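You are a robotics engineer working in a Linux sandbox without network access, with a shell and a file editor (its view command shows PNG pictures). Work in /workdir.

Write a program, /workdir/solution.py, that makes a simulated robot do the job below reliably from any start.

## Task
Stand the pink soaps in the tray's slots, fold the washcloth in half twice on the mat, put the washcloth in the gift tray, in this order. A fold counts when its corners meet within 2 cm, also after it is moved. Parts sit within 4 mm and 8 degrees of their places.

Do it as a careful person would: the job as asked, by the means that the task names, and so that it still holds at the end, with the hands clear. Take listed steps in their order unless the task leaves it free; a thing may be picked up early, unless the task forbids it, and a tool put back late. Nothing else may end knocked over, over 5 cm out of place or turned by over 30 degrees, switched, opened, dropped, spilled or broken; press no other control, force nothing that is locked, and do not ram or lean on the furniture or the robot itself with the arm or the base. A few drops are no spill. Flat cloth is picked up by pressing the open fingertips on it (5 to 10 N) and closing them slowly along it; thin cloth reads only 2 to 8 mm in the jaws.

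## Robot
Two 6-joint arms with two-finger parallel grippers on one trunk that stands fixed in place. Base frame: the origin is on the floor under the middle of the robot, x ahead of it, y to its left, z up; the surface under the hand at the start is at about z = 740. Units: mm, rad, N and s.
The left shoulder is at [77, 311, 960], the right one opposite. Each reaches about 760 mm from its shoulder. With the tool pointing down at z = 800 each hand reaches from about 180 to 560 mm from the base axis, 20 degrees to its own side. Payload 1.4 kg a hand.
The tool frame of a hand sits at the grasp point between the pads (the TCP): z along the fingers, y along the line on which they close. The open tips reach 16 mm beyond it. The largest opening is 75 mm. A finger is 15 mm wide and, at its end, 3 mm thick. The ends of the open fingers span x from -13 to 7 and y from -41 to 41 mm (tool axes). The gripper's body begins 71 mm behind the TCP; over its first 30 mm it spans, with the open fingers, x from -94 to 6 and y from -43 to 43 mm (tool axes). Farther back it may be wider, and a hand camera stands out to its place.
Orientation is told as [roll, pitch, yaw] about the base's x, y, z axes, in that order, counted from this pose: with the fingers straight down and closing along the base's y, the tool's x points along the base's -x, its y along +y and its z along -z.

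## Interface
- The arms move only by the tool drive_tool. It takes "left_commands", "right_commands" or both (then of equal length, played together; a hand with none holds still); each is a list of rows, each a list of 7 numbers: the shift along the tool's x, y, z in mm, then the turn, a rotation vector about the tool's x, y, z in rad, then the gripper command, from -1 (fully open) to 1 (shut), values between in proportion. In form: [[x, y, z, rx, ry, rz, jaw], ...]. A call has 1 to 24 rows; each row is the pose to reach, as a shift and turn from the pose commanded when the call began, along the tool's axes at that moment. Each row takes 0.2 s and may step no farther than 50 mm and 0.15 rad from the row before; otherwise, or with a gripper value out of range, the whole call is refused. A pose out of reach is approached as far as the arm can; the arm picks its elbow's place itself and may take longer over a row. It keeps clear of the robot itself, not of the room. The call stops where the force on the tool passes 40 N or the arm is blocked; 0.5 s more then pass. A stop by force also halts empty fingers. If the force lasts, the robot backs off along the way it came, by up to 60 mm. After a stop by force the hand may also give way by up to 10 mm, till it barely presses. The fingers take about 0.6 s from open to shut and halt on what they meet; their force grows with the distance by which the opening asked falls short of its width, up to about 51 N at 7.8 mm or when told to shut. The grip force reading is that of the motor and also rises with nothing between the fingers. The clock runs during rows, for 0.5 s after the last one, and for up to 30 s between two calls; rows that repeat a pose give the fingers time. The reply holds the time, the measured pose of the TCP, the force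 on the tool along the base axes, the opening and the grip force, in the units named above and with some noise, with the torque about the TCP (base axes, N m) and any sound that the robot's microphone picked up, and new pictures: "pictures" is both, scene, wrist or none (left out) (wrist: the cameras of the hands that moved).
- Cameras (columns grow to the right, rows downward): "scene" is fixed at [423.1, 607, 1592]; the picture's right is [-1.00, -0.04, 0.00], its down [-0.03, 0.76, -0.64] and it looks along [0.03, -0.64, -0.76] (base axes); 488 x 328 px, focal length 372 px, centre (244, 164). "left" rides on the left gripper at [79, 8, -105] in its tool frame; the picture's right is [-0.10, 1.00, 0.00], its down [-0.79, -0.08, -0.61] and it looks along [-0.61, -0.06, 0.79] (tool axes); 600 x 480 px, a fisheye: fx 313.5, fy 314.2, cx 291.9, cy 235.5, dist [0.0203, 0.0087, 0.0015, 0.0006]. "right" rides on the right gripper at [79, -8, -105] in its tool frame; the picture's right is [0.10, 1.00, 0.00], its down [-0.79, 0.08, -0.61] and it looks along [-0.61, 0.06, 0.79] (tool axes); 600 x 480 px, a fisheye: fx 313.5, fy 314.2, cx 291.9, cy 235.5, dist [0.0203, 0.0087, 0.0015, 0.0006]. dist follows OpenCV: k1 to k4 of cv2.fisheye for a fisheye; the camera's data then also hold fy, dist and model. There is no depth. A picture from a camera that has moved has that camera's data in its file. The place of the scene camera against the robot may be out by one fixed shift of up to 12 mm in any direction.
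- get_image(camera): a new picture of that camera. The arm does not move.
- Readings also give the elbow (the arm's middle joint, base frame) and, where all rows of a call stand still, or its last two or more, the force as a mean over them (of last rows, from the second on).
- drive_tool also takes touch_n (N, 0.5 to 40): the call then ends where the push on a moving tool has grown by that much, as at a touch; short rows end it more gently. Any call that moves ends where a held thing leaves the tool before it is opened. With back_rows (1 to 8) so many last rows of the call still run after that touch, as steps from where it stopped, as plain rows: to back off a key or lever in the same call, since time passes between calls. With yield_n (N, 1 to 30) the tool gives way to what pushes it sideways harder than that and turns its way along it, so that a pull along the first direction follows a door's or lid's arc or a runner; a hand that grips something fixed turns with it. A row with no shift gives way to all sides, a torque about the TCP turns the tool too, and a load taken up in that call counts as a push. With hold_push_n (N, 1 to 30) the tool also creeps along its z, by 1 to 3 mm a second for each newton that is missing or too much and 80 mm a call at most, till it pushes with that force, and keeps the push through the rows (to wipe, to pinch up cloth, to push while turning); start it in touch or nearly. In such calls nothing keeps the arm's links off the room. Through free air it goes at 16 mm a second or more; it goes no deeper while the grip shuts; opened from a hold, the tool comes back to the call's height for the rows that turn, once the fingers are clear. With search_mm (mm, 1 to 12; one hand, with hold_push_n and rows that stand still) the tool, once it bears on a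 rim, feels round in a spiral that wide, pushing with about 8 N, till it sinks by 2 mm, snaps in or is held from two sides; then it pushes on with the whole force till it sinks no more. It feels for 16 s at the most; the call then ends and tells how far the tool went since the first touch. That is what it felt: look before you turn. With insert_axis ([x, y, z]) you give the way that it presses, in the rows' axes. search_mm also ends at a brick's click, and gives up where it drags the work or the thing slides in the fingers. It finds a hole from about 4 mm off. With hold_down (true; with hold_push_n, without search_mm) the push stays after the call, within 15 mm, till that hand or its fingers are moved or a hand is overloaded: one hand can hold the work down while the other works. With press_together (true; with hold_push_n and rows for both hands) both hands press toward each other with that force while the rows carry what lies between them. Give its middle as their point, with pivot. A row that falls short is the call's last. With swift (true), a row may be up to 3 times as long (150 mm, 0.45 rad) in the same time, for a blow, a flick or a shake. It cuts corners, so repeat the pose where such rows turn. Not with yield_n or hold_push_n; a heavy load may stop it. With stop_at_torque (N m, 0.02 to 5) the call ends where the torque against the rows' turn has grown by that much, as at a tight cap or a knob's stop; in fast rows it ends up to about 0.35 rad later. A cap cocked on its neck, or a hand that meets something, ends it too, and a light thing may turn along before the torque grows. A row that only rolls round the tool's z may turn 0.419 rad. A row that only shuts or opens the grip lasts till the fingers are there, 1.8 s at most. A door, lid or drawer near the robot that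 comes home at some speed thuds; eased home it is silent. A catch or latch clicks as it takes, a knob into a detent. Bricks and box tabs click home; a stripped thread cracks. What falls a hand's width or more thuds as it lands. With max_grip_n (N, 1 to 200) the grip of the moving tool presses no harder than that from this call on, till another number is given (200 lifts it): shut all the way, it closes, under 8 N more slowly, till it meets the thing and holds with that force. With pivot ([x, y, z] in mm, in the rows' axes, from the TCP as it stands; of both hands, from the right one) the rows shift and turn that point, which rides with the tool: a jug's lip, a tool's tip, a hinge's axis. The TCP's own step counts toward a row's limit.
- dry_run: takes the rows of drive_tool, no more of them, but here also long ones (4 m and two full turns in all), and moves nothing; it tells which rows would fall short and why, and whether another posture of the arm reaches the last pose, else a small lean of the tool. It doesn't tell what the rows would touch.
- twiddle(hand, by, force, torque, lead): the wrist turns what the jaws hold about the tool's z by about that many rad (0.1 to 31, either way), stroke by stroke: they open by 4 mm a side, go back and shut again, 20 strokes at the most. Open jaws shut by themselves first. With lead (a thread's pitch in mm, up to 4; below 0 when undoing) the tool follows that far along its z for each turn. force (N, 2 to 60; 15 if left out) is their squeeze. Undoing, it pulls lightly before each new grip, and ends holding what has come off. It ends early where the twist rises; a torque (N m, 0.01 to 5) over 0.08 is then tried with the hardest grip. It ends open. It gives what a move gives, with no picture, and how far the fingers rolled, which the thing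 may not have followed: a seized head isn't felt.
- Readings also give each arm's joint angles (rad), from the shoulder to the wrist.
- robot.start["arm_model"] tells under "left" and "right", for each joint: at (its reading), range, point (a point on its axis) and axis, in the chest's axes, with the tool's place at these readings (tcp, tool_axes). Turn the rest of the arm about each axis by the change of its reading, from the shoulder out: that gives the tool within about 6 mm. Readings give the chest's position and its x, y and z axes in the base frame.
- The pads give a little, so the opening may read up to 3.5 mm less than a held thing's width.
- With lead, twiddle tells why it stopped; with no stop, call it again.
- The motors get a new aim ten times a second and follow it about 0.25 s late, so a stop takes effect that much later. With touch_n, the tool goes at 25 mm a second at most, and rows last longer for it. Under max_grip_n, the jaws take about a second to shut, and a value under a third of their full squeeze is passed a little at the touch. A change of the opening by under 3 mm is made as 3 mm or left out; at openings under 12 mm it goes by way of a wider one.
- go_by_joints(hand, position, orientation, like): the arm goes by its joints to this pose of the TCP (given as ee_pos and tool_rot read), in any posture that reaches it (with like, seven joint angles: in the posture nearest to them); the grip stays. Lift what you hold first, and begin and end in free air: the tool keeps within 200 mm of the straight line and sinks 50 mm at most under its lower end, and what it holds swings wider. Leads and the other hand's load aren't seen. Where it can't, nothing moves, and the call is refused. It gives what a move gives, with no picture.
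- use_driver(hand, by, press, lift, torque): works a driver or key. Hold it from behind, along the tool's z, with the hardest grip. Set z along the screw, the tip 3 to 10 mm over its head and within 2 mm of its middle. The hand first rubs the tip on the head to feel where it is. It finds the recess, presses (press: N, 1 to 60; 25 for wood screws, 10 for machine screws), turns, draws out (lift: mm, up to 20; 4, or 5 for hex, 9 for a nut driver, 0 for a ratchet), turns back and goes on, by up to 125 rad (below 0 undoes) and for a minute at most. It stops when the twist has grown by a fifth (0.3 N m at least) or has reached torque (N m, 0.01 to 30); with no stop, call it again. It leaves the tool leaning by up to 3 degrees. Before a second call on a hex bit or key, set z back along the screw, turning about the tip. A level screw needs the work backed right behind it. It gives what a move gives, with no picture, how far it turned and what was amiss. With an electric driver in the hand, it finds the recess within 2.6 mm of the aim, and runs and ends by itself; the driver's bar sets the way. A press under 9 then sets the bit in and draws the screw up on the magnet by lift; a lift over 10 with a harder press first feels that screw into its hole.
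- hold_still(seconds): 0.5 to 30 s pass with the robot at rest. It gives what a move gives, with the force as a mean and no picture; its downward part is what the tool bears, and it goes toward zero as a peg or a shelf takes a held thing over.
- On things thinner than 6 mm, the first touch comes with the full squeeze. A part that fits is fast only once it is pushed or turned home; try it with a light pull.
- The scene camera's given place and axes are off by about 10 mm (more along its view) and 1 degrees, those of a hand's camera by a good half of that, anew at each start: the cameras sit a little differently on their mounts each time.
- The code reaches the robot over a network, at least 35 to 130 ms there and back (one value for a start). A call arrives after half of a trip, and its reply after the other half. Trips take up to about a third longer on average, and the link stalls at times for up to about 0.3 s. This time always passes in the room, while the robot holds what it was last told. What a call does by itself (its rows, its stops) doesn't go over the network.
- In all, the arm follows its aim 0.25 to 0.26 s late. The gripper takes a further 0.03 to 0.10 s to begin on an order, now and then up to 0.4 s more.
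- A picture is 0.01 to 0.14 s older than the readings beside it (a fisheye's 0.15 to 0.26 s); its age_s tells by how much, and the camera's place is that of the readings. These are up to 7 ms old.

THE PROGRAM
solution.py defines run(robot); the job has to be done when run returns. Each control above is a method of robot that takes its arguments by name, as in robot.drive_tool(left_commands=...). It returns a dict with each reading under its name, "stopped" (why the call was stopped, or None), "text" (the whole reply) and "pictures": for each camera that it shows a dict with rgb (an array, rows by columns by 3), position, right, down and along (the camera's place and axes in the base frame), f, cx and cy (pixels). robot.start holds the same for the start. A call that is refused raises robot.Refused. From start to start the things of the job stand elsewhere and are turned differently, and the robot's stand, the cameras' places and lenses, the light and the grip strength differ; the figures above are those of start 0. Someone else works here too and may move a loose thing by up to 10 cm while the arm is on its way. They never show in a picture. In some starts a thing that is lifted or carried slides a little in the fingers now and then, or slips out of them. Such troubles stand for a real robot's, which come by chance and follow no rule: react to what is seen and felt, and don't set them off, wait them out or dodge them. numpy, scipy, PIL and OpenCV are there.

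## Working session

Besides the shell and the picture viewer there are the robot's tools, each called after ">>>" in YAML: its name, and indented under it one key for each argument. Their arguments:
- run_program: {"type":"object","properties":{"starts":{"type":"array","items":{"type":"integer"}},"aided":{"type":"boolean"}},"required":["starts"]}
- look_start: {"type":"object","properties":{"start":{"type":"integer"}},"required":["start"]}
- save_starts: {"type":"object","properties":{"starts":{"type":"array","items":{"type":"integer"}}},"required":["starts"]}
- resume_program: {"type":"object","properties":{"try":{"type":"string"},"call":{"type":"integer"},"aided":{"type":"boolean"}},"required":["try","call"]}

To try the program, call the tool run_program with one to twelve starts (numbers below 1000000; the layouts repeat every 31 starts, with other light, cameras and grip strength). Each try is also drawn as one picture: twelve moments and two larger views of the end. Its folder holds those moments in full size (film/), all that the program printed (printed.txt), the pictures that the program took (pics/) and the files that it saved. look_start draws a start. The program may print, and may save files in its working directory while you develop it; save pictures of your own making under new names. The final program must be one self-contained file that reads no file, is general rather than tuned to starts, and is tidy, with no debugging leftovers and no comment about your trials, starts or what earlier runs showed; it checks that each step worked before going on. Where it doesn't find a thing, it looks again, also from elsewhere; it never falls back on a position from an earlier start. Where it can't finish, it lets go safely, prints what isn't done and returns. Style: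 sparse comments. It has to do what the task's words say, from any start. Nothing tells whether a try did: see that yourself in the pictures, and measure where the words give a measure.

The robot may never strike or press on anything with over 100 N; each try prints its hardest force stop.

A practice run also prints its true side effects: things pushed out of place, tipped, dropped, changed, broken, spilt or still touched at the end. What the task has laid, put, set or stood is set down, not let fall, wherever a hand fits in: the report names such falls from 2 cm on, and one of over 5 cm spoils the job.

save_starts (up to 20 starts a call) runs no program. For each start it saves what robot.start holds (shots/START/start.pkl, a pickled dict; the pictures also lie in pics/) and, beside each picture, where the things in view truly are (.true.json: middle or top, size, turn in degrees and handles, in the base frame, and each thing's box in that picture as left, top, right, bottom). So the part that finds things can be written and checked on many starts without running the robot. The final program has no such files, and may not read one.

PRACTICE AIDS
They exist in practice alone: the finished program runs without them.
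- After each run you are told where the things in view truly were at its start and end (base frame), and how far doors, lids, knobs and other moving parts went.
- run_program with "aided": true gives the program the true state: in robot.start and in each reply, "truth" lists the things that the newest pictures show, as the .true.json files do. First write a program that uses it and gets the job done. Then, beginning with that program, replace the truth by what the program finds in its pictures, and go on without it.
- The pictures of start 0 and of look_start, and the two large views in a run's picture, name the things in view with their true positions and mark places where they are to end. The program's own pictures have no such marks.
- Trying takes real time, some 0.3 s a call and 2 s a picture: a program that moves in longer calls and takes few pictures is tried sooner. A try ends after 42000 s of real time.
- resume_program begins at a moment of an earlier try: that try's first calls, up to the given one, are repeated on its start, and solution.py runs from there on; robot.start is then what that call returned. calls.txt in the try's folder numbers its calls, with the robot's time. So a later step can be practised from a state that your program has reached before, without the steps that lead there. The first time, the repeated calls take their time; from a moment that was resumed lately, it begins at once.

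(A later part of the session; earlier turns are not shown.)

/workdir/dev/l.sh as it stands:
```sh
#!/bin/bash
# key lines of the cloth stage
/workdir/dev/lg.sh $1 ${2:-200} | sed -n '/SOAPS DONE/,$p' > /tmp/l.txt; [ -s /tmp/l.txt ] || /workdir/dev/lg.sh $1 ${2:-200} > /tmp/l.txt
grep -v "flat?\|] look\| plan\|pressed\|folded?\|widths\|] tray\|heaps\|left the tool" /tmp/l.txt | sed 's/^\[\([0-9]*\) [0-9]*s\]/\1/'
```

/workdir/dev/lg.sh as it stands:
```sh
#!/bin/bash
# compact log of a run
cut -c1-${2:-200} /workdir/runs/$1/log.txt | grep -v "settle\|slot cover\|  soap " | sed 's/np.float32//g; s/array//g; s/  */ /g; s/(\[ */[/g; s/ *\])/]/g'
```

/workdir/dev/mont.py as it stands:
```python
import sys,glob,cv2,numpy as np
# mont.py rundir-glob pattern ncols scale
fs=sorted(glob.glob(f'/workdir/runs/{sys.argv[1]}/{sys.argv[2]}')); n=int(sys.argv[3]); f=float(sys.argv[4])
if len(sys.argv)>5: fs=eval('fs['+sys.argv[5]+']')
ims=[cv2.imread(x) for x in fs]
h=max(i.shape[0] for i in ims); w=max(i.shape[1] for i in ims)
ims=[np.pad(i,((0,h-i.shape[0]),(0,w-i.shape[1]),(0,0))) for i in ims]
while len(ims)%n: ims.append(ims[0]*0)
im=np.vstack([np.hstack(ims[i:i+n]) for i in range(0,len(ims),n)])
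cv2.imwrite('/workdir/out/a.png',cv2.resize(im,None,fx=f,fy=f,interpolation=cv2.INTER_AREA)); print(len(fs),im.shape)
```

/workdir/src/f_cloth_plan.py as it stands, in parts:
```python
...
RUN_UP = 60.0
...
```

```bash
cd /workdir; for s in 5 29 17 2; do echo == $s; grep -E "SPREAD|DRAG|WHOLE|\] led|shut|SURPR|TROUB|!|JAM" runs/052_start$s/log.txt | grep -v "left the tool" | cut -c1-230; done; python3 dev/mont.py '052_start*' 'd*outline.jpg' 4 0.4
```

```text
== 5
[72 129s] SPREAD [array([394.09, 157.66]), array([472.5 , -31.16])]
[80 148s] shut (2.5, array([0.81, 1.29])) (6.5, array([4.13, 0.13])) C (475,55,3) (494,-35,3) (290,40,0) (396,161,11) span 219
[84 159s] led (2.5, array([-1.76,  0.82,  3.75])) (6.2, array([-2.41, -0.29,  2.66])) C (431,15,4) (590,-82,5) (371,2,3) (572,160,20) span 256
[96 180s] WHOLE [505.67  23.05   0.03   1.  ] [[-30.0, -30.0, -30.0], [-30.0, -30.0, 1.0], [-30.0, -30.0, -8.0], [-30.0, -30.0, 0.0]] C (-75,-6,4) (81,-124,2) (-136,-18,3) (82,139,6) span 268
[96 180s] SPREAD [array([568.71, 138.45]), array([401.46,   6.76])]
[104 200s] shut (3.5, array([1.35, 1.23])) (2.5, array([-1.38, -0.98])) C (-74,-6,2) (81,-124,3) (-107,-12,17) (62,121,20) span 246
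[109 212s] led (3.2, array([-3.97,  0.23, -2.97])) (2.5, array([-1.19,  0.59,  1.54])) C (-178,154,3) (-187,-124,7) (65,-112,26) (69,126,26) span 360
[121 233s] WHOLE [456.13  31.46  -0.     1.  ] [[-1.0, 2.0, 7.0], [-4.0, 0.0, 3.0], [-2.0, 2.0, 3.0], [-9.0, 0.0, 4.0]] C (-135,139,3) (-133,-139,7) (141,-134,4) (140,131,4) span 388
[121 233s] SPREAD [array([343.3 , 147.46]), array([343.93, -85.04])]
[130 255s] shut (3.5, array([-4.92,  2.61])) (4.0, array([-2.68, -1.56])) C (-116,118,15) (-115,-118,14) (141,-134,4) (140,131,3) span 360
[134 266s] led (3.2, array([-1.16, -1.46,  2.56])) (2.5, array([0.94, 1.38, 5.04])) C (117,125,26) (120,-118,26) (-131,-136,3) (-131,140,4) span 360
[146 285s] WHOLE [459.86  33.12  -0.01   1.  ] [[-1.0, 3.0, 6.0], [-1.0, 1.0, 3.0], [-2.0, 2.0, 4.0], [-2.0, 1.0, 3.0]] C (140,135,8) (140,-134,3) (-134,-138,3) (-135,138,4) span 387
[146 285s] SPREAD [array([347.32, 150.25]), array([347.66, -82.35])]
[155 306s] shut (4.5, array([-4.92,  1.06])) (4.0, array([-3.02, -0.61])) C (139,135,8) (136,-136,3) (-114,-116,6) (-117,117,11) span 358
[159 318s] led (4.5, array([ 0.35, -1.51,  4.21])) (2.2, array([2.01, 1.6 , 6.01])) C (-138,136,3) (-131,-140,4) (121,-116,20) (117,122,25) span 361
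[171 338s] WHOLE [459.6   33.18   0.01   1.  ] [[0.0, 2.0, 6.0], [-2.0, -0.0, 3.0], [-0.0, 3.0, 5.0], [-2.0, 0.0, 2.0]] C (-135,139,3) (-135,-137,4) (137,-134,5) (138,133,11) span 385
== 29
[73 133s] SPREAD [array([373.56, 105.34]), array([472.77, -51.89])]
[81 151s] shut (4.6, array([-1.78,  5.46])) (4.6, array([ 1.47, -1.3 ])) C (415,2,3) (496,-36,17) (272,-37,-6) (373,112,10) span 224
[85 162s] led (4.2, array([-1.2 , -1.51,  5.87])) (4.4, array([-1.62, -1.51,  3.73])) C (384,-5,3) (594,-96,29) (376,-17,10) (576,134,24) span 251
[97 184s] WHOLE [500.92   0.61   0.05   1.  ] [[-30.0, -30.0, -30.0], [-30.0, -30.0, -0.0], [-30.0, -30.0, -20.0], [-30.0, -30.0, -1.0]] C (-118,0,3) (97,-118,20) (-125,-12,10) (90,121,32) span 253
[97 184s] SPREAD [array([568.86, 118.51]), array([409.99, -12.54])]
[105 205s] shut (2.7, array([-3.47,  1.07])) (4.2, array([ 2.85, -1.89])) C (-89,-2,13) (97,-118,20) (-90,-10,29) (88,113,33) span 231
[110 218s] led (2.6, array([  2.03, -22.65,   8.88])) (4.1, array([-3.52, 31.1 ,  6.04])) C (51,-75,28) (-179,-86,6) (40,-87,39) (59,95,52) span 299
[123 244s] WHOLE [486.13   9.79  -0.02   1.  ] [[-30.0, -30.0, -24.0], [-30.0, -30.0, 12.0], [-30.0, -30.0, 7.0], [-30.0, -30.0, -26.0]] C (81,-61,10) (-153,-110,7) (117,-67,3) (90,135,5) span 345
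[123 244s] DRAG [array([392.08, -78.98])]
[130 258s] shut (2.9, array([-1.34,  0.01])) C (81,-61,10) (-124,-95,4) (117,-67,3) (90,135,5) span 314
[134 267s] led (2.6, array([2.33, 2.13, 5.87])) C (67,-29,23) (-180,26,36) (11,-112,3) (96,116,5) span 291
[145 284s] WHOLE [455.11   8.67   3.05   1.  ] [[-30.0, -30.0, 15.0], [-30.0, -30.0, -30.0], [-30.0, -28.0, 1.0], [-30.0, -30.0, -11.0]] C (-100,21,21) (152,20,11) (-49,107,3) (-119,-126,4) span 308
[145 284s] SPREAD [array([583.97, 104.35]), array([488.45, -72.07])]
[153 297s] shut (2.6, array([0.8 , 1.68])) (2.6, array([-0.36, -2.76])) C (-100,22,21) (152,20,11) (-42,81,4) (-115,-113,4) span 299
[157 309s] led (2.6, array([  0.45, -10.65,   6.67])) (2.6, array([-1.2 , 11.42,  6.85])) C (157,-130,3) (122,146,4) (-130,95,19) (-107,-128,16) span 364
[169 330s] WHOLE [451.9   17.4    0.02   1.  ] [[0.0, 1.0, 4.0], [-6.0, 2.0, 3.0], [0.0, 2.0, 3.0], [-0.0, 1.0, 3.0]] C (-138,138,3) (-136,-140,4) (140,-133,4) (135,132,4) span 388
== 17
[72 121s] SPREAD [array([323.44, 124.08]), array([257.13,   6.44])]
[81 144s] shut (5.3, array([-2.99,  0.32])) (6.8, array([ 0.21, -4.25])) C (371,6,3) (451,-68,3) (242,21,2) (337,132,6) span 230
[86 157s] led (4.9, array([  2.62, -26.09,  11.58])) (6.8, array([-4.37, 28.6 , 10.52])) C (283,47,3) (271,-178,6) (478,-72,15) (489,68,35) span 329
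[98 181s] WHOLE [377.64 -24.89   0.14   1.  ] [[-30.0, -26.0, -2.0], [-30.0, -30.0, -8.0], [-30.0, -15.0, -12.0], [-30.0, -8.0, 1.0]] C (-84,85,3) (-119,-138,8) (29,-79,9) (142,132,6) span 375
[98 181s] SPREAD [array([290.93,  39.24]), array([ 295.56, -150.72])]
[107 206s] shut (6.5, array([-2.9 ,  3.87])) (4.2, array([1.36, 1.82])) C (-83,76,3) (-89,-123,14) (29,-79,9) (142,132,6) span 343
[111 218s] led (6.5, array([ -1.59, -16.33,   8.05])) (4.2, array([-2.88, 15.83,  7.69])) C (124,100,19) (80,-109,25) (-156,-77,4) (-104,195,5) span 355
[124 242s] WHOLE [379.81   7.42  -0.06   1.  ] [[1.0, 3.0, 8.0], [-2.0, 2.0, 3.0], [0.0, 3.0, 6.0], [-0.0, 1.0, 2.0]] C (123,117,30) (136,-137,14) (-138,-139,4) (-141,137,5) span 390
[124 242s] SPREAD [array([267.95, 131.84]), array([ 259.5 , -101.62])]
[133 264s] shut (4.6, array([2.65, 1.84])) (4.2, array([-2.68, -3.82])) C (126,122,27) (136,-137,13) (-116,-116,7) (-113,130,5) span 365
[137 275s] led (4.6, array([-4.61, -3.71,  2.44])) (3.4, array([-4.06,  1.29,  1.34])) C (-164,100,3) (-131,-175,7) (109,-125,16) (84,115,16) span 361
[149 296s] WHOLE [367.63 -12.24   0.05   1.  ] [[0.0, 2.0, 4.0], [0.0, 1.0, 3.0], [0.0, 4.0, 5.0], [-1.0, 2.0, 3.0]] C (-139,136,3) (-137,-140,7) (138,-134,3) (132,133,18) span 387
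[149 296s] SPREAD [array([477.87, 109.18]), array([ 489.14, -120.61])]
[157 331s] shut (3.4, array([0.65, 2.55])) (2.3, array([ 1.78, -1.49])) C (-137,137,3) (-137,-140,7) (120,-117,7) (117,120,21) span 363
[161 342s] led (3.4, array([-3.53, -1.38,  2.13])) (2.3, array([-3.82,  1.59,  2.21])) C (-134,151,3) (-149,-125,7) (108,-121,16) (115,126,30) span 364
[173 362s] WHOLE [361.76  -5.78  -0.01   1.  ] [[-0.0, 3.0, 5.0], [-1.0, 1.0, 2.0], [0.0, 2.0, 4.0], [-2.0, 1.0, 4.0]] C (-137,136,3) (-135,-140,7) (138,-134,10) (135,135,18) span 385
== 2
[72 129s] SPREAD [array([382.65,  88.62]), array([462.2 , -93.42])]
[80 149s] shut (4.8, array([0.64, 4.76])) (4.6, array([-1.03, -0.46])) C (408,-23,3) (473,-91,5) (275,-17,3) (387,93,9) span 211
[84 160s] led (4.6, array([-3.01, -1.09,  2.49])) (4.6, array([-0.32,  0.68,  3.29])) C (442,-5,25) (552,-120,18) (368,11,3) (601,109,20) span 253
[96 182s] WHOLE [506.54  -5.22   6.05   1.  ] [[-30.0, -30.0, -30.0], [-30.0, -30.0, 1.0], [-30.0, -30.0, -5.0], [-30.0, -30.0, 1.0]] C (-62,-15,24) (87,-126,3) (-138,-16,3) (82,141,6) span 271
[96 182s] SPREAD [array([398.64,   5.1 ]), array([ 540.35, -132.81])]
[104 204s] shut (3.8, array([-2.64,  1.56])) (6.2, array([-0.91,  5.32])) C (-67,-14,18) (80,-105,5) (-111,-16,4) (79,142,6) span 247
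[108 215s] led (3.8, array([-11.61, -26.51,   3.88])) (4.8, array([ 6.03, 19.21, 13.98])) C (-144,-165,9) (63,-65,27) (62,102,17) (-189,105,3) span 337
[120 236s] WHOLE [455.38 -16.42   6.09   1.  ] [[-30.0, -15.0, 12.0], [-30.0, -2.0, 1.0], [-29.0, -5.0, 0.0], [-30.0, -30.0, -1.0]] C (-101,-138,10) (157,-68,7) (134,91,9) (-134,133,3) span 354
[120 236s] SPREAD [array([366.28, 115.16]), array([ 351.28, -109.05])]
[128 251s] shut (4.1, array([ 2.68, -1.87])) (2.6, array([-1.83,  0.68])) C (-86,-110,18) (157,-67,7) (134,91,9) (-108,119,13) span 324
[133 264s] led (3.8, array([ -5.53, -11.45,   2.26])) (2.4, array([ 3.72, 10.53,  8.3 ])) C (100,-83,32) (-138,-70,3) (-104,156,44) (108,140,21) span 324
[145 290s] WHOLE [481.47  31.06   5.98   1.  ] [[-10.0, 1.0, 2.0], [-30.0, -14.0, 1.0], [-30.0, 2.0, 3.0], [-3.0, -1.0, 1.0]] C (135,-133,6) (-140,-138,3) (-129,88,45) (120,135,6) span 377
[145 290s] SPREAD [array([335.7 , -43.24]), array([ 557.33, -108.17])]
[153 313s] shut (4.8, array([-7.12,  0.31])) (3.6, array([-2.8 , -2.07])) C (125,-112,19) (-122,-122,4) (-129,88,45) (120,135,6) span 353
[157 325s] led (4.6, array([ -8.21, -12.55,   1.05])) (2.9, array([3.3 , 9.3 , 9.39])) C (100,-110,38) (92,92,13) (-158,99,15) (-103,-95,3) span 333
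[168 341s] WHOLE [457.66  37.62   6.01   1.  ] [[-30.0, -1.0, 3.0], [-30.0, -30.0, -28.0], [-30.0, -2.0, 1.0], [-30.0, -29.0, -1.0]] C (147,-124,4) (134,81,18) (-130,103,17) (-81,-92,3) span 358
20 (1905, 4572, 3)
```

View /workdir/out/a.png

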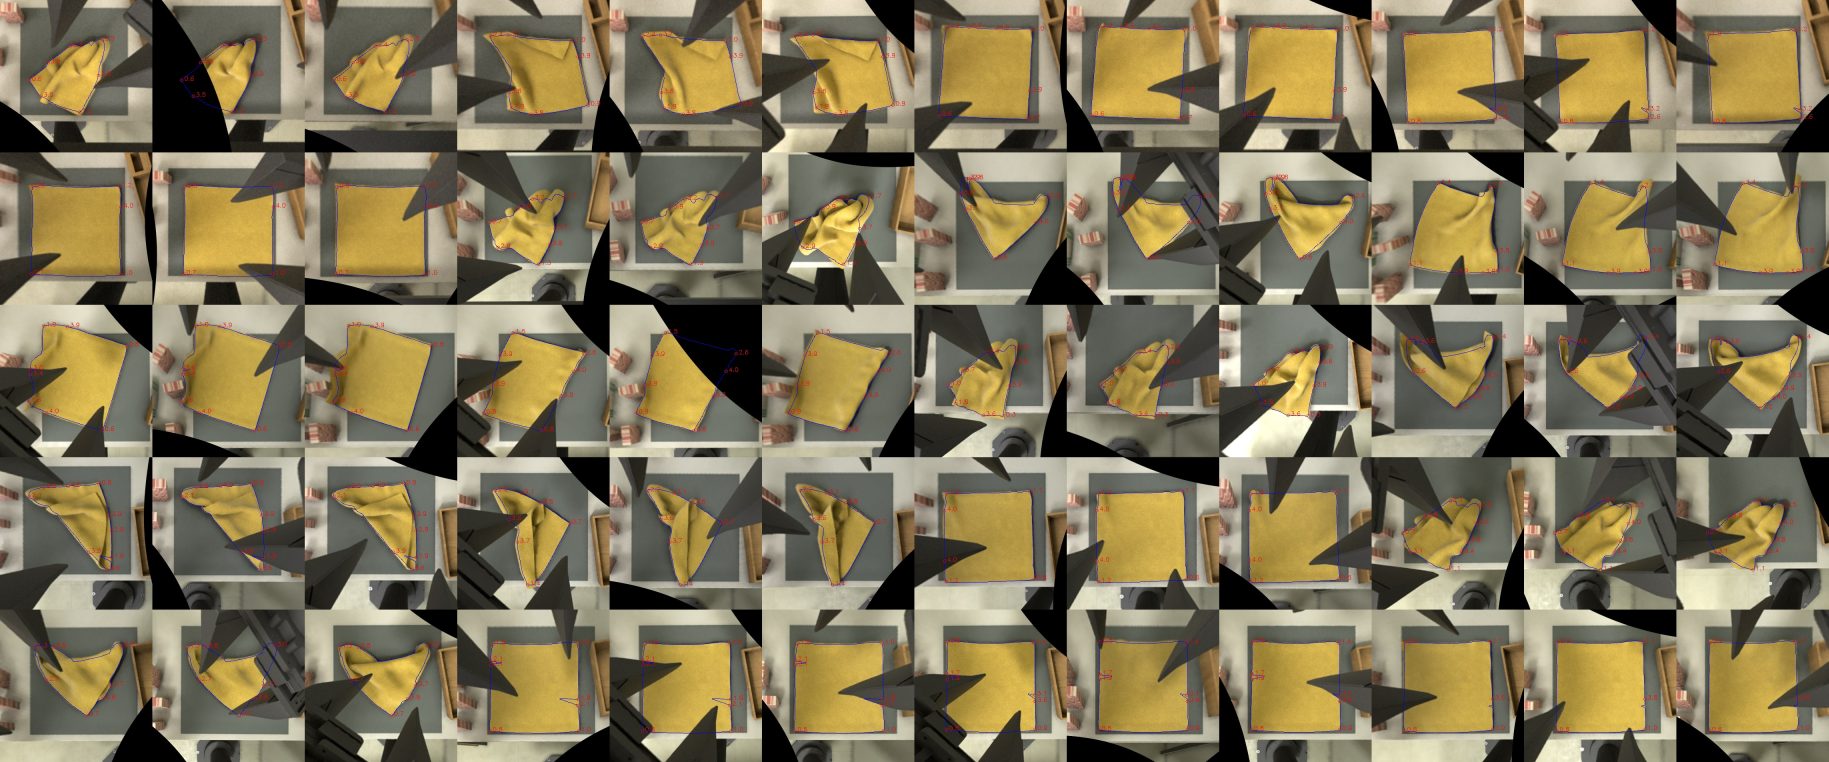

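```bash
cd /workdir
dev/l.sh 050_start0 190 | grep -v settle | head -60; dev/l.sh 048_start0 170 | grep "HALF\|strok" | head
```

```text
13 SPREAD [[425.73, 85.37], [500.95, -94.25]]
21 shut (4.8, [0.17, 5.03]) (6.9, [-0.9 , -0.47]) C (451,-28,3) (514,-87,9) (318,-21,3) (431,90,8) span 207
25 led (4.6, [-2.41, 0.77, 2.4]) (6.3, [-2. , 0.74, 2.5]) C (452,-1,18) (589,-95,17) (376,-5,3) (579,141,21) span 250
36 SPREAD [[560.87, 127.06], [408.12, -3.8]]
44 shut (4.4, [0.33, 2.11]) (4.2, [-3.06, -1.06]) C (-23,-17,5) (133,-129,3) (-61,-23,5) (93,119,30) span 251
49 led (3.8, [-1.56, -2.95, -0.31]) (2.5, [-0.13, 5.08, 3.4]) C (-149,110,3) (-159,-154,3) (94,-137,19) (96,116,34) span 371
61 FLAT C (-141,121,3) (-136,-144,3) (137,-129,6) (132,142,3) span 392
70 FOLD 1 1.00 C (-135,124,3) (-137,-140,3) (137,-132,6) (138,139,3) span 392
90 shut (3.8, [-2.5 , 0.99]) (4.0, [-1.15, -0.81]) C (-119,136,4) (-118,-141,5) (126,-136,7) (125,140,3) span 372
94 led (3.8, [-1.34, -0.29, 1.92]) (4.0, [-2.23, -2.52, 2.36]) C (-72,178,8) (-72,-97,11) (-89,-98,3) (-88,180,2) span 277
106 HALF [432.09 42.52 -0.02 1. ] C (-58,138,8) (-57,-137,11) (-73,-137,3) (-73,140,2) span 277
113 seen [-59.9 138.8] [-75.1 140.8] [-75.1 140. ] [-74.9 139.8] true (-73,140,2) (-58,138,8)
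122 seen [ -58.2 -137.6] [ -73.1 -135.8] [ -74.9 -138.2] [ -74.6 -138. ] true (-73,-137,3) (-57,-137,11)
131 stroked [-20. -92.] [-18. -13.] short [ 0.15 -0.9 ] z 7.03 [ 5.3 -2.1 1.1] C (-59,134,8) (-68,-141,11) (-77,-138,3) (-74,139,2) span 280
138 seen [-62.6 137.5] [-76.4 139.5] [-75.9 140.8] [-75.9 140.5] true (-74,139,2) (-60,135,8)
145 seen [ -70.7 -141.5] [ -77.1 -137. ] [ -79.6 -138. ] [ -78.9 -138.8] true (-77,-138,3) (-68,-140,11)
155 stroked [-20. -92.] [ -7. -11.] short [ 1.1 -0.81] z 6.71 [-2.2 6.1 2.2] C (-66,127,8) (-73,-148,10) (-77,-138,3) (-74,139,2) span 287
162 seen [-68. 128.7] [-75.9 141.2] [-74.6 139.8] [-74.9 140. ] true (-74,139,2) (-66,127,8)
169 seen [ -72.9 -147.1] [ -78.6 -136. ] [ -73.1 -146.5] [ -72.6 -147. ] true (-77,-137,3) (-73,-148,11)
178 stroked [-20. 48.] [-10. 1.] short [-0.11 0.41] z 7.64 [ 4.2 -1. 0.4] C (-72,128,8) (-73,-148,11) (-77,-138,3) (-74,139,2) span 287
185 seen [-74.4 131.5] [-74.1 139.5] [-75.6 141.2] [-75.6 141.5] true (-74,139,2) (-72,128,8)
192 seen [ -74.1 -146.7] [ -77.6 -135.5] [ -73.9 -146.2] [ -73.4 -146.5] true (-77,-138,3) (-73,-148,11)
193 FOLD 2 [425.14 44.44 -0.04 1. ] -1.21 C (-67,125,8) (-64,-151,11) (-68,-141,3) (-68,136,2) span 287
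200 shut (8.2, [3.73, -1.39]) C (-52,124,20) (-64,-149,11) (-68,-141,3) (-43,130,1) span 280
203 led (8.2, [0.55, 1.13, 0.79]) C (-63,-96,60) (-64,-149,11) (-68,-141,3) (-51,-56,35) span 93
214 QUARTER [420. -19.5 0.04 1. ] C (-70,-64,17) (-67,-80,11) (-71,-72,3) (-68,-54,25) span 26
220 seen [-68. -55.9] [-70.4 -70.6] [-68.6 -79.1] [-68.1 -79.6] true (-71,-72,3) (-67,-80,11) (-70,-64,17) (-68,-54,25)
220 spread 23.8
231 stroked [-27. -23.] [ -1. -21.] short [ 1.22 -0.5 ] z 13.84 [-6.5 10.2 4.1] C (-68,-79,20) (-67,-85,11) (-71,-72,3) (-68,-70,29) span 15
240 seen [-68.3 -70.8] [-71.9 -70.4] [-68.4 -83.6] [-67.9 -83.6] true (-71,-72,3) (-67,-85,10) (-68,-80,18) (-69,-71,26)
240 spread 13.8
251 STOW C (-68,-80,18) (-67,-85,10) (-71,-72,3) (-69,-71,26) span 14
258 shut (13.0, [-1.28, -15.82]) C (-54,-67,23) (-49,-68,7) (-59,-52,7) (-58,-60,46) span 19
262 led (12.6, [1.37, -2.46, 3.41]) C (1,-321,28) (8,-321,12) (8,-309,7) (-2,-313,51) span 14
274 IN TRAY [ 493.94 -292.3 -0.18 1. ] C (-70,-66,17) (-66,-73,10) (-64,-58,7) (-70,-63,24) span 15
280 seen [-72.4 -65.5] [-63.9 -71.6] [-73.6 -48.9] [-66.4 -73.4] true (-64,-58,7) (-66,-73,10) (-70,-66,17) (-70,-63,24)
280 spread 25.6
280 TROUBLE would unfold
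37 stroked [-35 -95] [ 14.44 -22.28] short [0.84 1.24] z 5.85 [-8.8 -4.5 3.4] C (-72,123,10) (-70,133,2) (-58,-145,4) (-61,-150,17) span 283
48 stroked [-35 -95] [ 5.26 -5.3 ] short [0.75 1.29] z 5.78 [-5.8 -0.5 2.7] C (-74,120,10) (-70,133,2) (-58,-145,4) (-59,-152,16) span 285
60 stroked [-25 90] [5.61 0. ] short [ 2.21 -0.94] z 5.25 [-7.9 2. 4. ] C (-72,121,11) (-68,134,2) (-58,-145,4) (-59,-154,13) span 288
```

```bash
cd /workdir; cat src/d_soaps.py
```

```text
# ---------------------------------------------------------------- planning the soaps' ways

HOVER = 60.0
SOAP_GRIP_N = 30
GRASP_KINDS = [(across, lean) for across in (0, 1) for lean in np.radians(np.arange(-50, 66, 5))]
STANDING_TWINS = rot_z(np.array([0, np.pi]))
LYING_TWINS = np.array([rot_y(a) @ twin for a in np.arange(4) * np.pi / 2 for twin in STANDING_TWINS])
NO_LOAD = np.zeros((0, 3))


def grasp_on_soap(across, lean):
    """The tool's pose in the soap's frame, with the fingers on its broad faces or across its width."""
    R = hand_turn(across * np.pi / 2, lean)
    return np.array([0, 0, 20.0]) - 9 * R[:, 2] * [1, 1, 0], R


def grasp_width(across):
    return 2 * SOAP_HALF[1 - across]


def slot_pose(tray, index):
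    """Where a soap is when it stands in a slot."""
    return compose(tray, (np.array([SLOT_X, SLOT_YS[index], TRAY_FLOOR + SOAP_HALF[2]]), np.eye(3)))


def tray_box(tray):
    return Box(compose(tray, (UP * TRAY_HEIGHT / 2, np.eye(3))), [*TRAY_HALF, TRAY_HEIGHT / 2])


def grasp_costs(rig, arm, places, twins, grasp, width, things):
    """How awkward a grasp is at each twin of each place of a soap."""
    p, R = np.array([place[0] for place in places]), np.array([place[1] for place in places])
    pose = compose((p[:, None], R[:, None] @ twins), grasp)
    low, high = (arm.joints(shifted(pose, z * UP)) for z in (0, HOVER))
    margin = np.minimum(joint_margin(low), joint_margin(high))
    costs, fine = np.full(margin.shape, np.inf), margin > 0.04
    if fine.any():
        centres, radii = arm.body(low[fine], width + 20, NO_LOAD)
        room = np.minimum(rig.room((centres + np.where(radii > 0, 0, 9)[:, None] * UP, radii), things),
                          rig.room(arm.body(high[fine], width + 20, NO_LOAD), things))
        cost = 0.6 * np.arccos(-grasp[1][2, 2]) ** 2 + 8 * np.maximum(0.3 - margin[fine], 0) + 0.4 * np.maximum(9 - room, 0)
        costs[fine] = np.where(room > 3, cost + width / 300, np.inf)
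    return costs


def resting_places(mat, things):
    """Free, level places on the bench where a soap can be stood on its way."""
    places = []
    for x, y in itertools.product(np.arange(-130, 240, 35), np.arange(-400, 300, 35)):
        centre, edge = to_world(mat, [x, y, 0]), max(abs(x), abs(y)) - MAT_HALF
        if abs(edge) > 32 and all(thing.gap(at_height(centre, 750)) > 52 for thing in things):
            centre[2] = (MAT_Z if edge < 0 else TABLE_Z) + SOAP_HALF[2]
            places += [(centre, rot_z(yaw)) for yaw in np.arange(6) * np.pi / 6]
    return places


class Ways:
    """The easiest ways into one slot, straight or by standing a soap down and taking it anew."""

    def __init__(self, rig, slot, things):
        self.rig, self.things = rig, things
        self.places = [slot] + resting_places(rig.mat, things)
        self.grasps = [(arm, grasp_on_soap(*kind), grasp_width(kind[0])) for arm in rig.arms for kind in GRASP_KINDS]
        costs = np.array([grasp_costs(rig, arm, self.places, STANDING_TWINS, *rest, things).min(1) for arm, *rest in self.grasps])
        self.from_place = np.r_[0.0, np.full(len(self.places) - 1, np.inf)]
        for _ in range(3):
            self.from_place[1:] = 2.0 + (costs[:, 1:] + (costs + self.from_place).min(1)[:, None]).min(0)
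        self.from_grasp = (costs + self.from_place).min(1)

    def pick(self, soap, things, blocked):
        """The whole cost, the arm, the twin of the soap's pose, the grasp on that and its width. Poses like the blocked ones cost more."""
        twins = STANDING_TWINS if abs(soap[1][2, 1]) < 0.7 else LYING_TWINS
        costs = np.array([grasp_costs(self.rig, arm, [soap], twins, *rest, things)[0] for arm, *rest in self.grasps])
        costs += self.from_grasp[:, None]
        turns = soap[1] @ twins @ np.array([grasp[1] for _, grasp, _ in self.grasps])[:, None]
        for p, R in blocked:
            costs += 3 * (norm(p - soap[0]) < 60) * ((turns * R).sum((-1, -2)) > 2.3)
        index, twin = np.unravel_index(costs.argmin(), costs.shape)
        arm, grasp, width = self.grasps[index]
        return costs.min(), arm, (soap[0], soap[1] @ twins[twin]), grasp, width

    def place(self, arm, grasp, width):
        """Where to stand a soap that is held so, and whether that is the slot; None if nowhere."""
        costs = grasp_costs(self.rig, arm, self.places, STANDING_TWINS, grasp, width, self.things) + np.minimum(self.from_place, 50)[:, None]
        index, twin = np.unravel_index(costs.argmin(), costs.shape)
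        centre, R = self.places[index]
        return ((centre, R @ STANDING_TWINS[twin]), index == 0) if np.isfinite(costs.min()) else None


# ---------------------------------------------------------------- the soaps

SLOT_DEPTH = TRAY_HEIGHT - TRAY_FLOOR
SLOT_SEARCH = [(0, 0), (0, 0), (2.5, 0), (-2.5, 0), (0, 2), (0, -2), (5, 0), (-5, 0), (2.5, 2), (-2.5, -2), (2.5, -2), (-2.5, 2)]


class Soaps:
    """Stands the soaps in the tray's slots."""

    def __init__(self, rig):
        self.rig = rig
        self.tray, self.filled, self.loose, self.heaps = None, [], [], []
        self.held = self.grasp = self.pattern = None
        self.blocked = []

    def run(self):
        surprises = 0
        self.take_stock()
        while len(self.filled) < len(SLOT_YS):
            try:
                self.advance()
                if len(self.filled) == len(SLOT_YS):
                    self.inspect_tray()
            except Surprise as surprise:
                note('SURPRISE', surprise)  #dev
                surprises += 1
                if surprises > 14:
                    raise Trouble(str(surprise))
                self.take_stock()

    def things(self, without=None):
        soaps = [slot_pose(self.tray, i) for i in self.filled] + [soap for soap in self.loose if soap is not without]
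        return [tray_box(self.tray)] + self.heaps + [Box(soap, SOAP_HALF) for soap in soaps]

    def inspect_tray(self):
        """Find the tray and which of its slots are filled; gives the views taken."""
        rig = self.rig
        rig.park(*rig.arms)
        views = [rig.scene_view()]
        first = find_tray(views, self.tray, self.filled)
        spots = [pose[0] for pose in (first and first.pose, self.tray) if pose]
        for spot in spots + [to_world(rig.mat, [x, -290, 0]) for x in (0, 150, -100)]:
            close = rig.look(rig.right, at_height(spot, 765), 320, 3, 140)
            views += close
            fit = find_tray(close, self.tray, self.filled) if close else None
            keep_views('tray', views, fit and fit.pose)  #dev
            if fit:
                snap_fit('tray', fit, 260, 1)  #dev
                self.tray = fit.pose
                self.filled = [i for i in range(len(SLOT_YS)) if self.slot_is_filled(close, i)]
                note('tray', show_pose(self.tray), fit.support, fit.in_sight, self.filled)  #dev
                rig.park(rig.right)
                return views
        raise Trouble("the tray was not found")

    def slot_is_filled(self, views, index):
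        soap = slot_pose(self.tray, index)
        points = to_world(soap, np.array(list(itertools.product((-20, 0, 20), (-7, 7), (8, 22)))))[None]
        cover = hull(views, [soap_mask(view, norm(view.pose[0] - soap[0])) for view in views], points, 0.5).mean()
        note('  slot cover', index, cover)  #dev
        return cover > 0.65

    def take_stock(self):
        rig = self.rig
        views = self.inspect_tray()
        wanted = len(SLOT_YS) - len(self.filled) - (self.held is not None)
        outlooks = [(rig.left, -80, 270), (rig.left, 90, 260), (rig.left, 0, 60), (rig.right, 120, -60), (rig.right, -80, -200), (rig.left, 0, 420)]
        for count, (arm, x, y) in enumerate(outlooks):
            rig.park(rig.other(arm))
            views += rig.look(arm, to_world(rig.mat, [x, y, 20]), 330, 2, 110)
            if count:
                self.loose = [soap for soap in find_soaps(views) if all(norm(soap[0] - slot_pose(self.tray, i)[0]) > 20 for i in self.filled)]
                if len(self.loose) >= wanted:
                    break
        keep_views('stock', views, self.tray, self.loose)  #dev
        self.heaps = [find_heap(views, [view.yellow() for view in views], 785),
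                      find_heap(views, [without_holes(view.green() * view.open) for view in views], 772)]
        note('heaps', [int(h.mask.sum() * 25) for h in self.heaps])  #dev

    def advance(self):
        """Bring one soap into a slot, or a step nearer to it."""
        rig = self.rig
        if not self.loose and self.held is None:
            raise Surprise("no more soaps were found")
        empty = [i for i in range(len(SLOT_YS)) if i not in self.filled]
        for slot in sorted(empty, key=lambda i: -norm(slot_pose(self.tray, i)[0] - arm_base(-1))):
            ways = Ways(rig, slot_pose(self.tray, slot), self.things())
            if self.held is not None:
                break
            picks = [ways.pick(soap, self.things(soap), self.blocked) for soap in self.loose]
            best = int(np.argmin([pick[0] for pick in picks]))
            if np.isfinite(picks[best][0]):
                note('PICK slot', slot, picks[best][0], picks[best][1].name, show_pose(picks[best][2]), picks[best][4], np.degrees(np.arccos(-picks[best][3][1][2, 2])))  #dev
                self.loose.pop(best)
                self.take(*picks[best][1:])
                ways.things = self.things()
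                break
        else:
            raise Trouble("no soap can be brought to the slots that are still empty")
        arm, width, in_hand = self.held
        target = ways.place(arm, inverse(in_hand), width) or ways.place(arm, self.grasp, width)
        if target is None:
            raise Trouble("there is nowhere to stand the soap that is held")
        note('PLACE', show_pose(target[0]), target[1])  #dev
        if target[1]:
            self.insert(target[0], slot)
        else:
            self.stand_down(target[0])

    def take(self, arm, soap, grasp, width):
        rig = self.rig
        rig.park(rig.other(arm))
        rig.swing({arm: arm.joints(shifted(compose(soap, grasp), HOVER * UP))}, {arm: width + 20})
        view = rig.view(arm)
        fit = fit_resting_soap([view], soap, 4, (14, 9, 6, 4, 3, 3))
        keep_views('hover', [view], soap)  #dev
        if fit is None or norm(fit.pose[0] - soap[0]) > 12:
            raise Surprise("a soap is no longer where it was")
        note('hover', diff(fit.pose, soap), fit.support, fit.in_sight, fit.cover)  #dev
        soap = fit.pose
        pose = compose(soap, grasp)
        rig.settle({arm: shifted(pose, 32 * UP)}, 1.5)
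        if not rig.follow({arm: [pose]}, 14) or arm.pose[0][2] > pose[0][2] + 9:
            self.blocked.append(pose)
            self.withdraw(arm, pose)
            raise Surprise("the fingers met something on the way to a soap")
        rig.stay([arm], 6, {arm: [0] * 6}, max_grip_n=SOAP_GRIP_N)
        note('gripped', arm.width, diff(arm.pose, pose))  #dev
        if abs(arm.width - width + 1) > 4:
            rig.stay([arm], 3, {arm: min(arm.width + 20, FULL_OPENING)})
            self.withdraw(arm, pose)
            raise Surprise("the fingers missed a soap")
        close = rig.view(arm)
        keep_views('closed', [close], arm.pose, soap, grasp)  #dev
        guess = Pattern(view, soap).follow(close, compose(arm.pose, self.squared(compose(inverse(arm.pose), soap), grasp)), arm.pose[1], turns=False)
        fit = Fit([close.unmasked()], soap_model, guess, [0.7, 0.5, 0.7, 0.003, 0.004, 0.003], (4, 3, 3), arm.pose[1])
        note('in hand', diff(fit.pose, soap), fit.support)  #dev
        self.grasp, self.pattern = grasp, Pattern(close, fit.pose)
        self.hold(arm, width, compose(inverse(arm.pose), fit.pose))
        self.withdraw(arm, pose)
        self.check_grip()

    @staticmethod
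    def squared(in_hand, grasp):
        """A soap's pose in the hand once the fingers have centred it and turned it to their faces."""
        ideal = inverse(grasp)[1]
        return in_hand[0] * [1, 0, 1], rot_y(rotvec(in_hand[1] @ ideal.T)[1]) @ ideal

    def hold(self, arm, width, in_hand):
        self.held, arm.load = (arm, width, in_hand), Box(in_hand, SOAP_HALF).corners()

    def withdraw(self, arm, pose):
        self.rig.follow({arm: [shifted(pose, HOVER * UP)]}, 18, pushes={arm: np.zeros(3)})

    def check_grip(self):
        arm, width, _ = self.held
        if abs(arm.width - width + 1) > 4:
            self.held, arm.load = None, NO_LOAD
            self.rig.stay([arm], 3, {arm: FULL_OPENING})
            raise Surprise("a soap slipped out of the fingers")

    def measure_held(self):
        """Look at the soap in the hand; gives the view."""
        self.check_grip()
        arm, width, in_hand = self.held
        view = self.rig.view(arm)
        keep_views('over', [view], arm.pose, in_hand, self.tray)  #dev
        self.hold(arm, width, compose(inverse(arm.pose), self.pattern.follow(view, compose(arm.pose, in_hand), arm.pose[1])))
        return view

    def hover_over(self, target):
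        """Carry the soap over a place and look at both."""
        arm, _, in_hand = self.held
        self.rig.swing({arm: arm.joints(shifted(compose(target, inverse(in_hand)), HOVER * UP))})
        return self.measure_held()

    def let_go(self, pose):
        arm, width, _ = self.held
        self.rig.stay([arm], 4, {arm: width + 14}, {arm: np.zeros(3)})
        self.held, arm.load = None, NO_LOAD
        self.withdraw(arm, pose)

    def stand_down(self, target):
        rig, arm = self.rig, self.held[0]
        view = self.hover_over(target)
        around = Grid(target[0], 30, 3).points(TABLE_Z + 2)
        if view.look_up((1 - view.plain()) * view.lit * view.open, around).mean() > 0.2:
            raise Surprise("something lies where a soap was to be stood")
        pose = compose(target, inverse(self.held[2]))
        rig.follow({arm: [shifted(pose, 10 * UP)]}, 18)
        rig.follow({arm: [pose]}, 6, pushes={arm: -2.5 * UP})
        soap = compose(arm.pose, self.held[2])
        note('stood', diff(soap, target))  #dev
        self.let_go(pose)
        self.loose.append((at_height(soap[0], target[0][2]), rot_z(heading(soap[1][:, 0]))))

    def insert(self, target, slot):
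        rig, (arm, width, _) = self.rig, self.held
        model = functools.partial(tray_model, filled=self.filled)
        for offset in SLOT_SEARCH:
            view = self.hover_over(target)
            fit = Fit([view], model, self.tray, [4, 4, 1.5, 0.005, 0.005, 0.02], (10, 6, 4, 3, 3))
            snap_fit('slot', fit, False, 1)  #dev
            note('slot', offset, diff(fit.pose, self.tray), fit.support, fit.in_sight)  #dev
            if fit.support < max(25, 0.25 * fit.in_sight):
                raise Surprise("the tray is no longer where it was")
            place = compose(compose(fit.pose, compose(inverse(self.tray), target)), (np.array([*offset, 0.0]), np.eye(3)))
            pose = compose(place, inverse(self.held[2]))
            rig.settle({arm: shifted(pose, (SLOT_DEPTH + 5) * UP)}, 0.7, 4)
            entered = rig.follow({arm: [shifted(pose, (SLOT_DEPTH - 12) * UP)]}, 6) and arm.pose[0][2] < pose[0][2] + SLOT_DEPTH - 5.5
            note('entering', diff(compose(arm.pose, self.held[2]), place), arm.force)  #dev
            if entered and rig.follow({arm: [pose]}, 6, pushes={arm: -3 * UP}) and arm.pose[0][2] < pose[0][2] + 5:
                note('seated', diff(compose(arm.pose, self.held[2]), place), arm.force)  #dev
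                self.check_grip()
                self.let_go(pose)
                view = rig.view(arm)
                keep_views('released', [view], arm.pose, place)  #dev
                if not self.slot_is_filled([view], slot):
                    raise Surprise("a soap did not stay in its slot")
                soap = self.pattern.follow(view, place, arm.pose[1], above=5)
                if soap[0][2] < place[0][2] + 6:
                    self.filled.append(slot)
                    return
                note('SITS HIGH')  #dev
                self.take(arm, soap, self.grasp, width)
            else:
                self.withdraw(arm, pose)
        raise Surprise("a soap does not go into its slot")
```

```bash
cd /workdir; grep -h -B3 -A1 "TROUBLE" runs/051_start*/log.txt | cut -c1-250; grep -h "stroked" runs/051_start*/log.txt | cut -c1-110 | awk '{$1="";$2="";print}' | head -40
```

```text
[1523 2878s]   ! ['left hand out of reach, approached as far as the arm can: row 1 (row 1: the arm would meet the other arm; short by 9.0 mm and 0.017 rad)']
[1523 2878s] JAMMED 3.10 2.60
[1527 2889s] led (2.9, array([-8.96,  7.29, -7.99])) (2.3, array([-19.98,  14.75,   0.31])) C (105,131,5) (-143,152,2) (-75,-114,3) (74,-105,15) span 336
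[1529 2892s] TROUBLE the washcloth could not be folded neatly
--
[1235 2258s] pressed [-0.3  0.6 16.1  3.5]
[1237 2266s] shut (1.2, array([-1.07,  1.25])) C (-65,-46,3) (-38,-42,2) (-58,-26,9) (-99,-49,24) span 61
[1239 2269s] SURPRISE the fingers missed the washcloth
[1239 2269s] TROUBLE the washcloth could not be folded neatly
--
[330 596s]    settle [-1.09  0.73 -0.66  0.15  0.18 -0.02]
[332 598s] pressed [-0.8  0.3  6.2  4.7]
[337 605s] stroked [-20. -92.] [ 10. -12.] short [-1.1   1.01] z 7.05 [-6.3  5.9  5.2] C (-81,125,1) (-53,-149,9) (-51,-130,3) (-37,145,1) span 294
[337 605s] TROUBLE a place is out of the left arm's reach
--
[359 661s]    settle [ 0.9  -0.06  1.09  0.18 -0.13 -0.08]
[361 663s] pressed [-0.2 -0.1  6.5  4.1]
[366 671s] stroked [-20. -92.] [  3. -15.] short [-6.69 12.32] z 7.12 [ 3.3 -3.5  5. ] C (-32,142,3) (-37,-135,5) (-63,-166,3) (-72,98,3) span 310
[366 671s] TROUBLE a place is out of the left arm's reach
  stroked [-20. -92.] [ 14. -14.] short [ 2.61 -2.92] z 6.78 [-4. 8.3 3.2] C (-83,130,5) (-74,-14
  stroked [-20. -92.] [ 11. -15.] short [ 2.09 -1.01] z 6.42 [-4.7 9.1 5.4] C (-86,119,5) (-67,-15
  stroked [-20. -92.] [ 7. -16.] short [-0.48 2.64] z 6.34 [-5.5 11.3 5.2] C (-86,110,6) (-61,-16
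  stroked [-20. -92.] [ 10. -14.] short [ 1.02 -0.08] z 6.71 [-3.7 6.4 3.7] C (-91,97,6) (-52,-174
  stroked [-20. -92.] [ 20. -12.] short [-0.28 -1.14] z 7.14 [-4.3 8.5 5.2] C (-101,110,6) (-50,-1
  stroked [-20. -92.] [ 14. -22.] short [-1.39 -0.25] z 6.96 [-4.7 10.2 5.6] C (-93,90,6) (-39,-178
  stroked [-20. -92.] [ 8. -11.] short [ 2.92 -2.58] z 6.34 [-3.3 7.1 5.3] C (-54,-145,3) (-65,-1
  stroked [-20. -92.] [ 36. -13.] short [-0.47 -2.24] z 7.15 [-5.2 7.8 4.6] C (-41,-150,3) (-40,-
  stroked [-20. -92.] [ 9. -8.] short [ 2.91 -3.25] z 6.31 [-3.2 7.2 4.5] C (-40,-151,3) (-40,-15
  stroked [-20. -26.] [ -5. -37.] short [ 1.96 -0.38] z 15.00 [-4.2 7.5 2.2] C (-74,-84,3) (-66,-
  stroked [-20. -92.] [ 19. -15.] short [-0.14 -0.83] z 6.98 [-5.1 9.4 5.6] C (-74,125,20) (-46,1
  stroked [-20. -92.] [ 16. -16.] short [ 0.26 -0.86] z 7.21 [-4.3 8.5 5.1] C (-79,111,19) (-52,1
  stroked [-20. 92.] [16. 34.] short [ 1.26 -1.32] z 6.94 [-3.6 2.4 2.4] C (-70,126,22) (-52,116
  stroked [-20. -92.] [ 16. -12.] short [-1.62 0.66] z 7.14 [-2.4 5.4 3.8] C (-75,115,21) (-52,1
  stroked [-20. -92.] [21. -5.] short [ 1.11 -2.24] z 6.88 [-5.8 6.5 3.9] C (-79,107,11) (-61,115
  stroked [-20. -92.] [ 13. -17.] short [2.05 1.25] z 6.19 [-6.1 -0.5 1.9] C (-67,134,11) (-64,-144,
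  stroked [-20. -92.] [ 7. -17.] short [1.07 0.59] z 6.21 [-4.9 -0.9 2. ] C (-73,122,9) (-61,-154,8
  stroked [-20. -92.] [ 6. -6.] short [0.97 1.22] z 6.54 [-9.2 -1.8 2.9] C (-75,118,9) (-62,-155,7)
  stroked [-20. 92.] [ 8. -4.] short [ 0.97 -1.64] z 6.99 [-6. 1.8 4.7] C (-71,117,12) (-62,-155,
  stroked [-20. -92.] [ 4. -7.] short [0.47 0.99] z 6.19 [-5.7 -0.5 2.2] C (-75,115,10) (-62,-155,7)
  stroked [-22. -7.] [ 5. -28.] short [1.14 4.51] z 15.50 [-3.6 -2.8 2.7] C (-59,-32,38) (-61,-70,
  stroked [-20. -92.] [ 2. -16.] short [-0.23 0.59] z 7.06 [1.2 4.2 0.5] C (-58,140,7) (-70,130,6)
  stroked [-20. -92.] [ 13. -17.] short [1.42 1.82] z 6.50 [-5.1 -2.1 3.1] C (-58,140,9) (-73,121,4
  stroked [-20. 92.] [9. 3.] short [-0.18 -1.07] z 7.49 [-6. 1.7 2.5] C (-57,140,10) (-69,121,7)
  stroked [-20. 92.] [11. -3.] short [ 2.32 -2.66] z 6.87 [-6.2 2. 4.4] C (-57,140,10) (-64,122,
  stroked [-20. -92.] [12. -8.] short [1.93 1.76] z 6.54 [-5.8 -3.2 3.4] C (-58,140,10) (-70,118,6)
  stroked [-22. -15.] [ 2. -31.] short [0.88 1.64] z 17.16 [-3.7 -1.6 3.5] C (-45,-11,37) (-57,-41
  stroked [-20. -92.] [ 19. -15.] short [0.74 2.13] z 5.88 [-5.2 -2.6 3.1] C (-51,-135,3) (-32,-13
  stroked [-20. -92.] [ 2. -12.] short [ 0.26 -1.27] z 7.08 [-3.4 1. 2.1] C (-51,-135,3) (-33,-
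  stroked [-20. -92.] [ 9. -12.] short [1.35 0.92] z 6.35 [-5. -1.3 3.5] C (-50,-136,3) (-33,-13
  stroked [-40. -13.] [ 10. -18.] short [2.18 0.8 ] z 15.28 [-5.8 -0.8 3. ] C (-69,-57,3) (-52,-62
  stroked [-10. -32.] [-61. 4.] short [2.97 0.02] z 14.70 [-4.4 -3.1 3.4] C (-79,-67,4) (-54,-62
  stroked [-20. -92.] [ 10. -12.] short [-1.1 1.01] z 7.05 [-6.3 5.9 5.2] C (-81,125,1) (-53,-149
  stroked [-20. -92.] [ 6. -17.] short [-1.71 11.48] z 8.48 [ 5.7 -8.5 1.4] C (-30,147,3) (-39,-130
  stroked [-20. -92.] [ 3. -15.] short [-6.69 12.32] z 7.12 [ 3.3 -3.5 5. ] C (-32,142,3) (-37,-135
```

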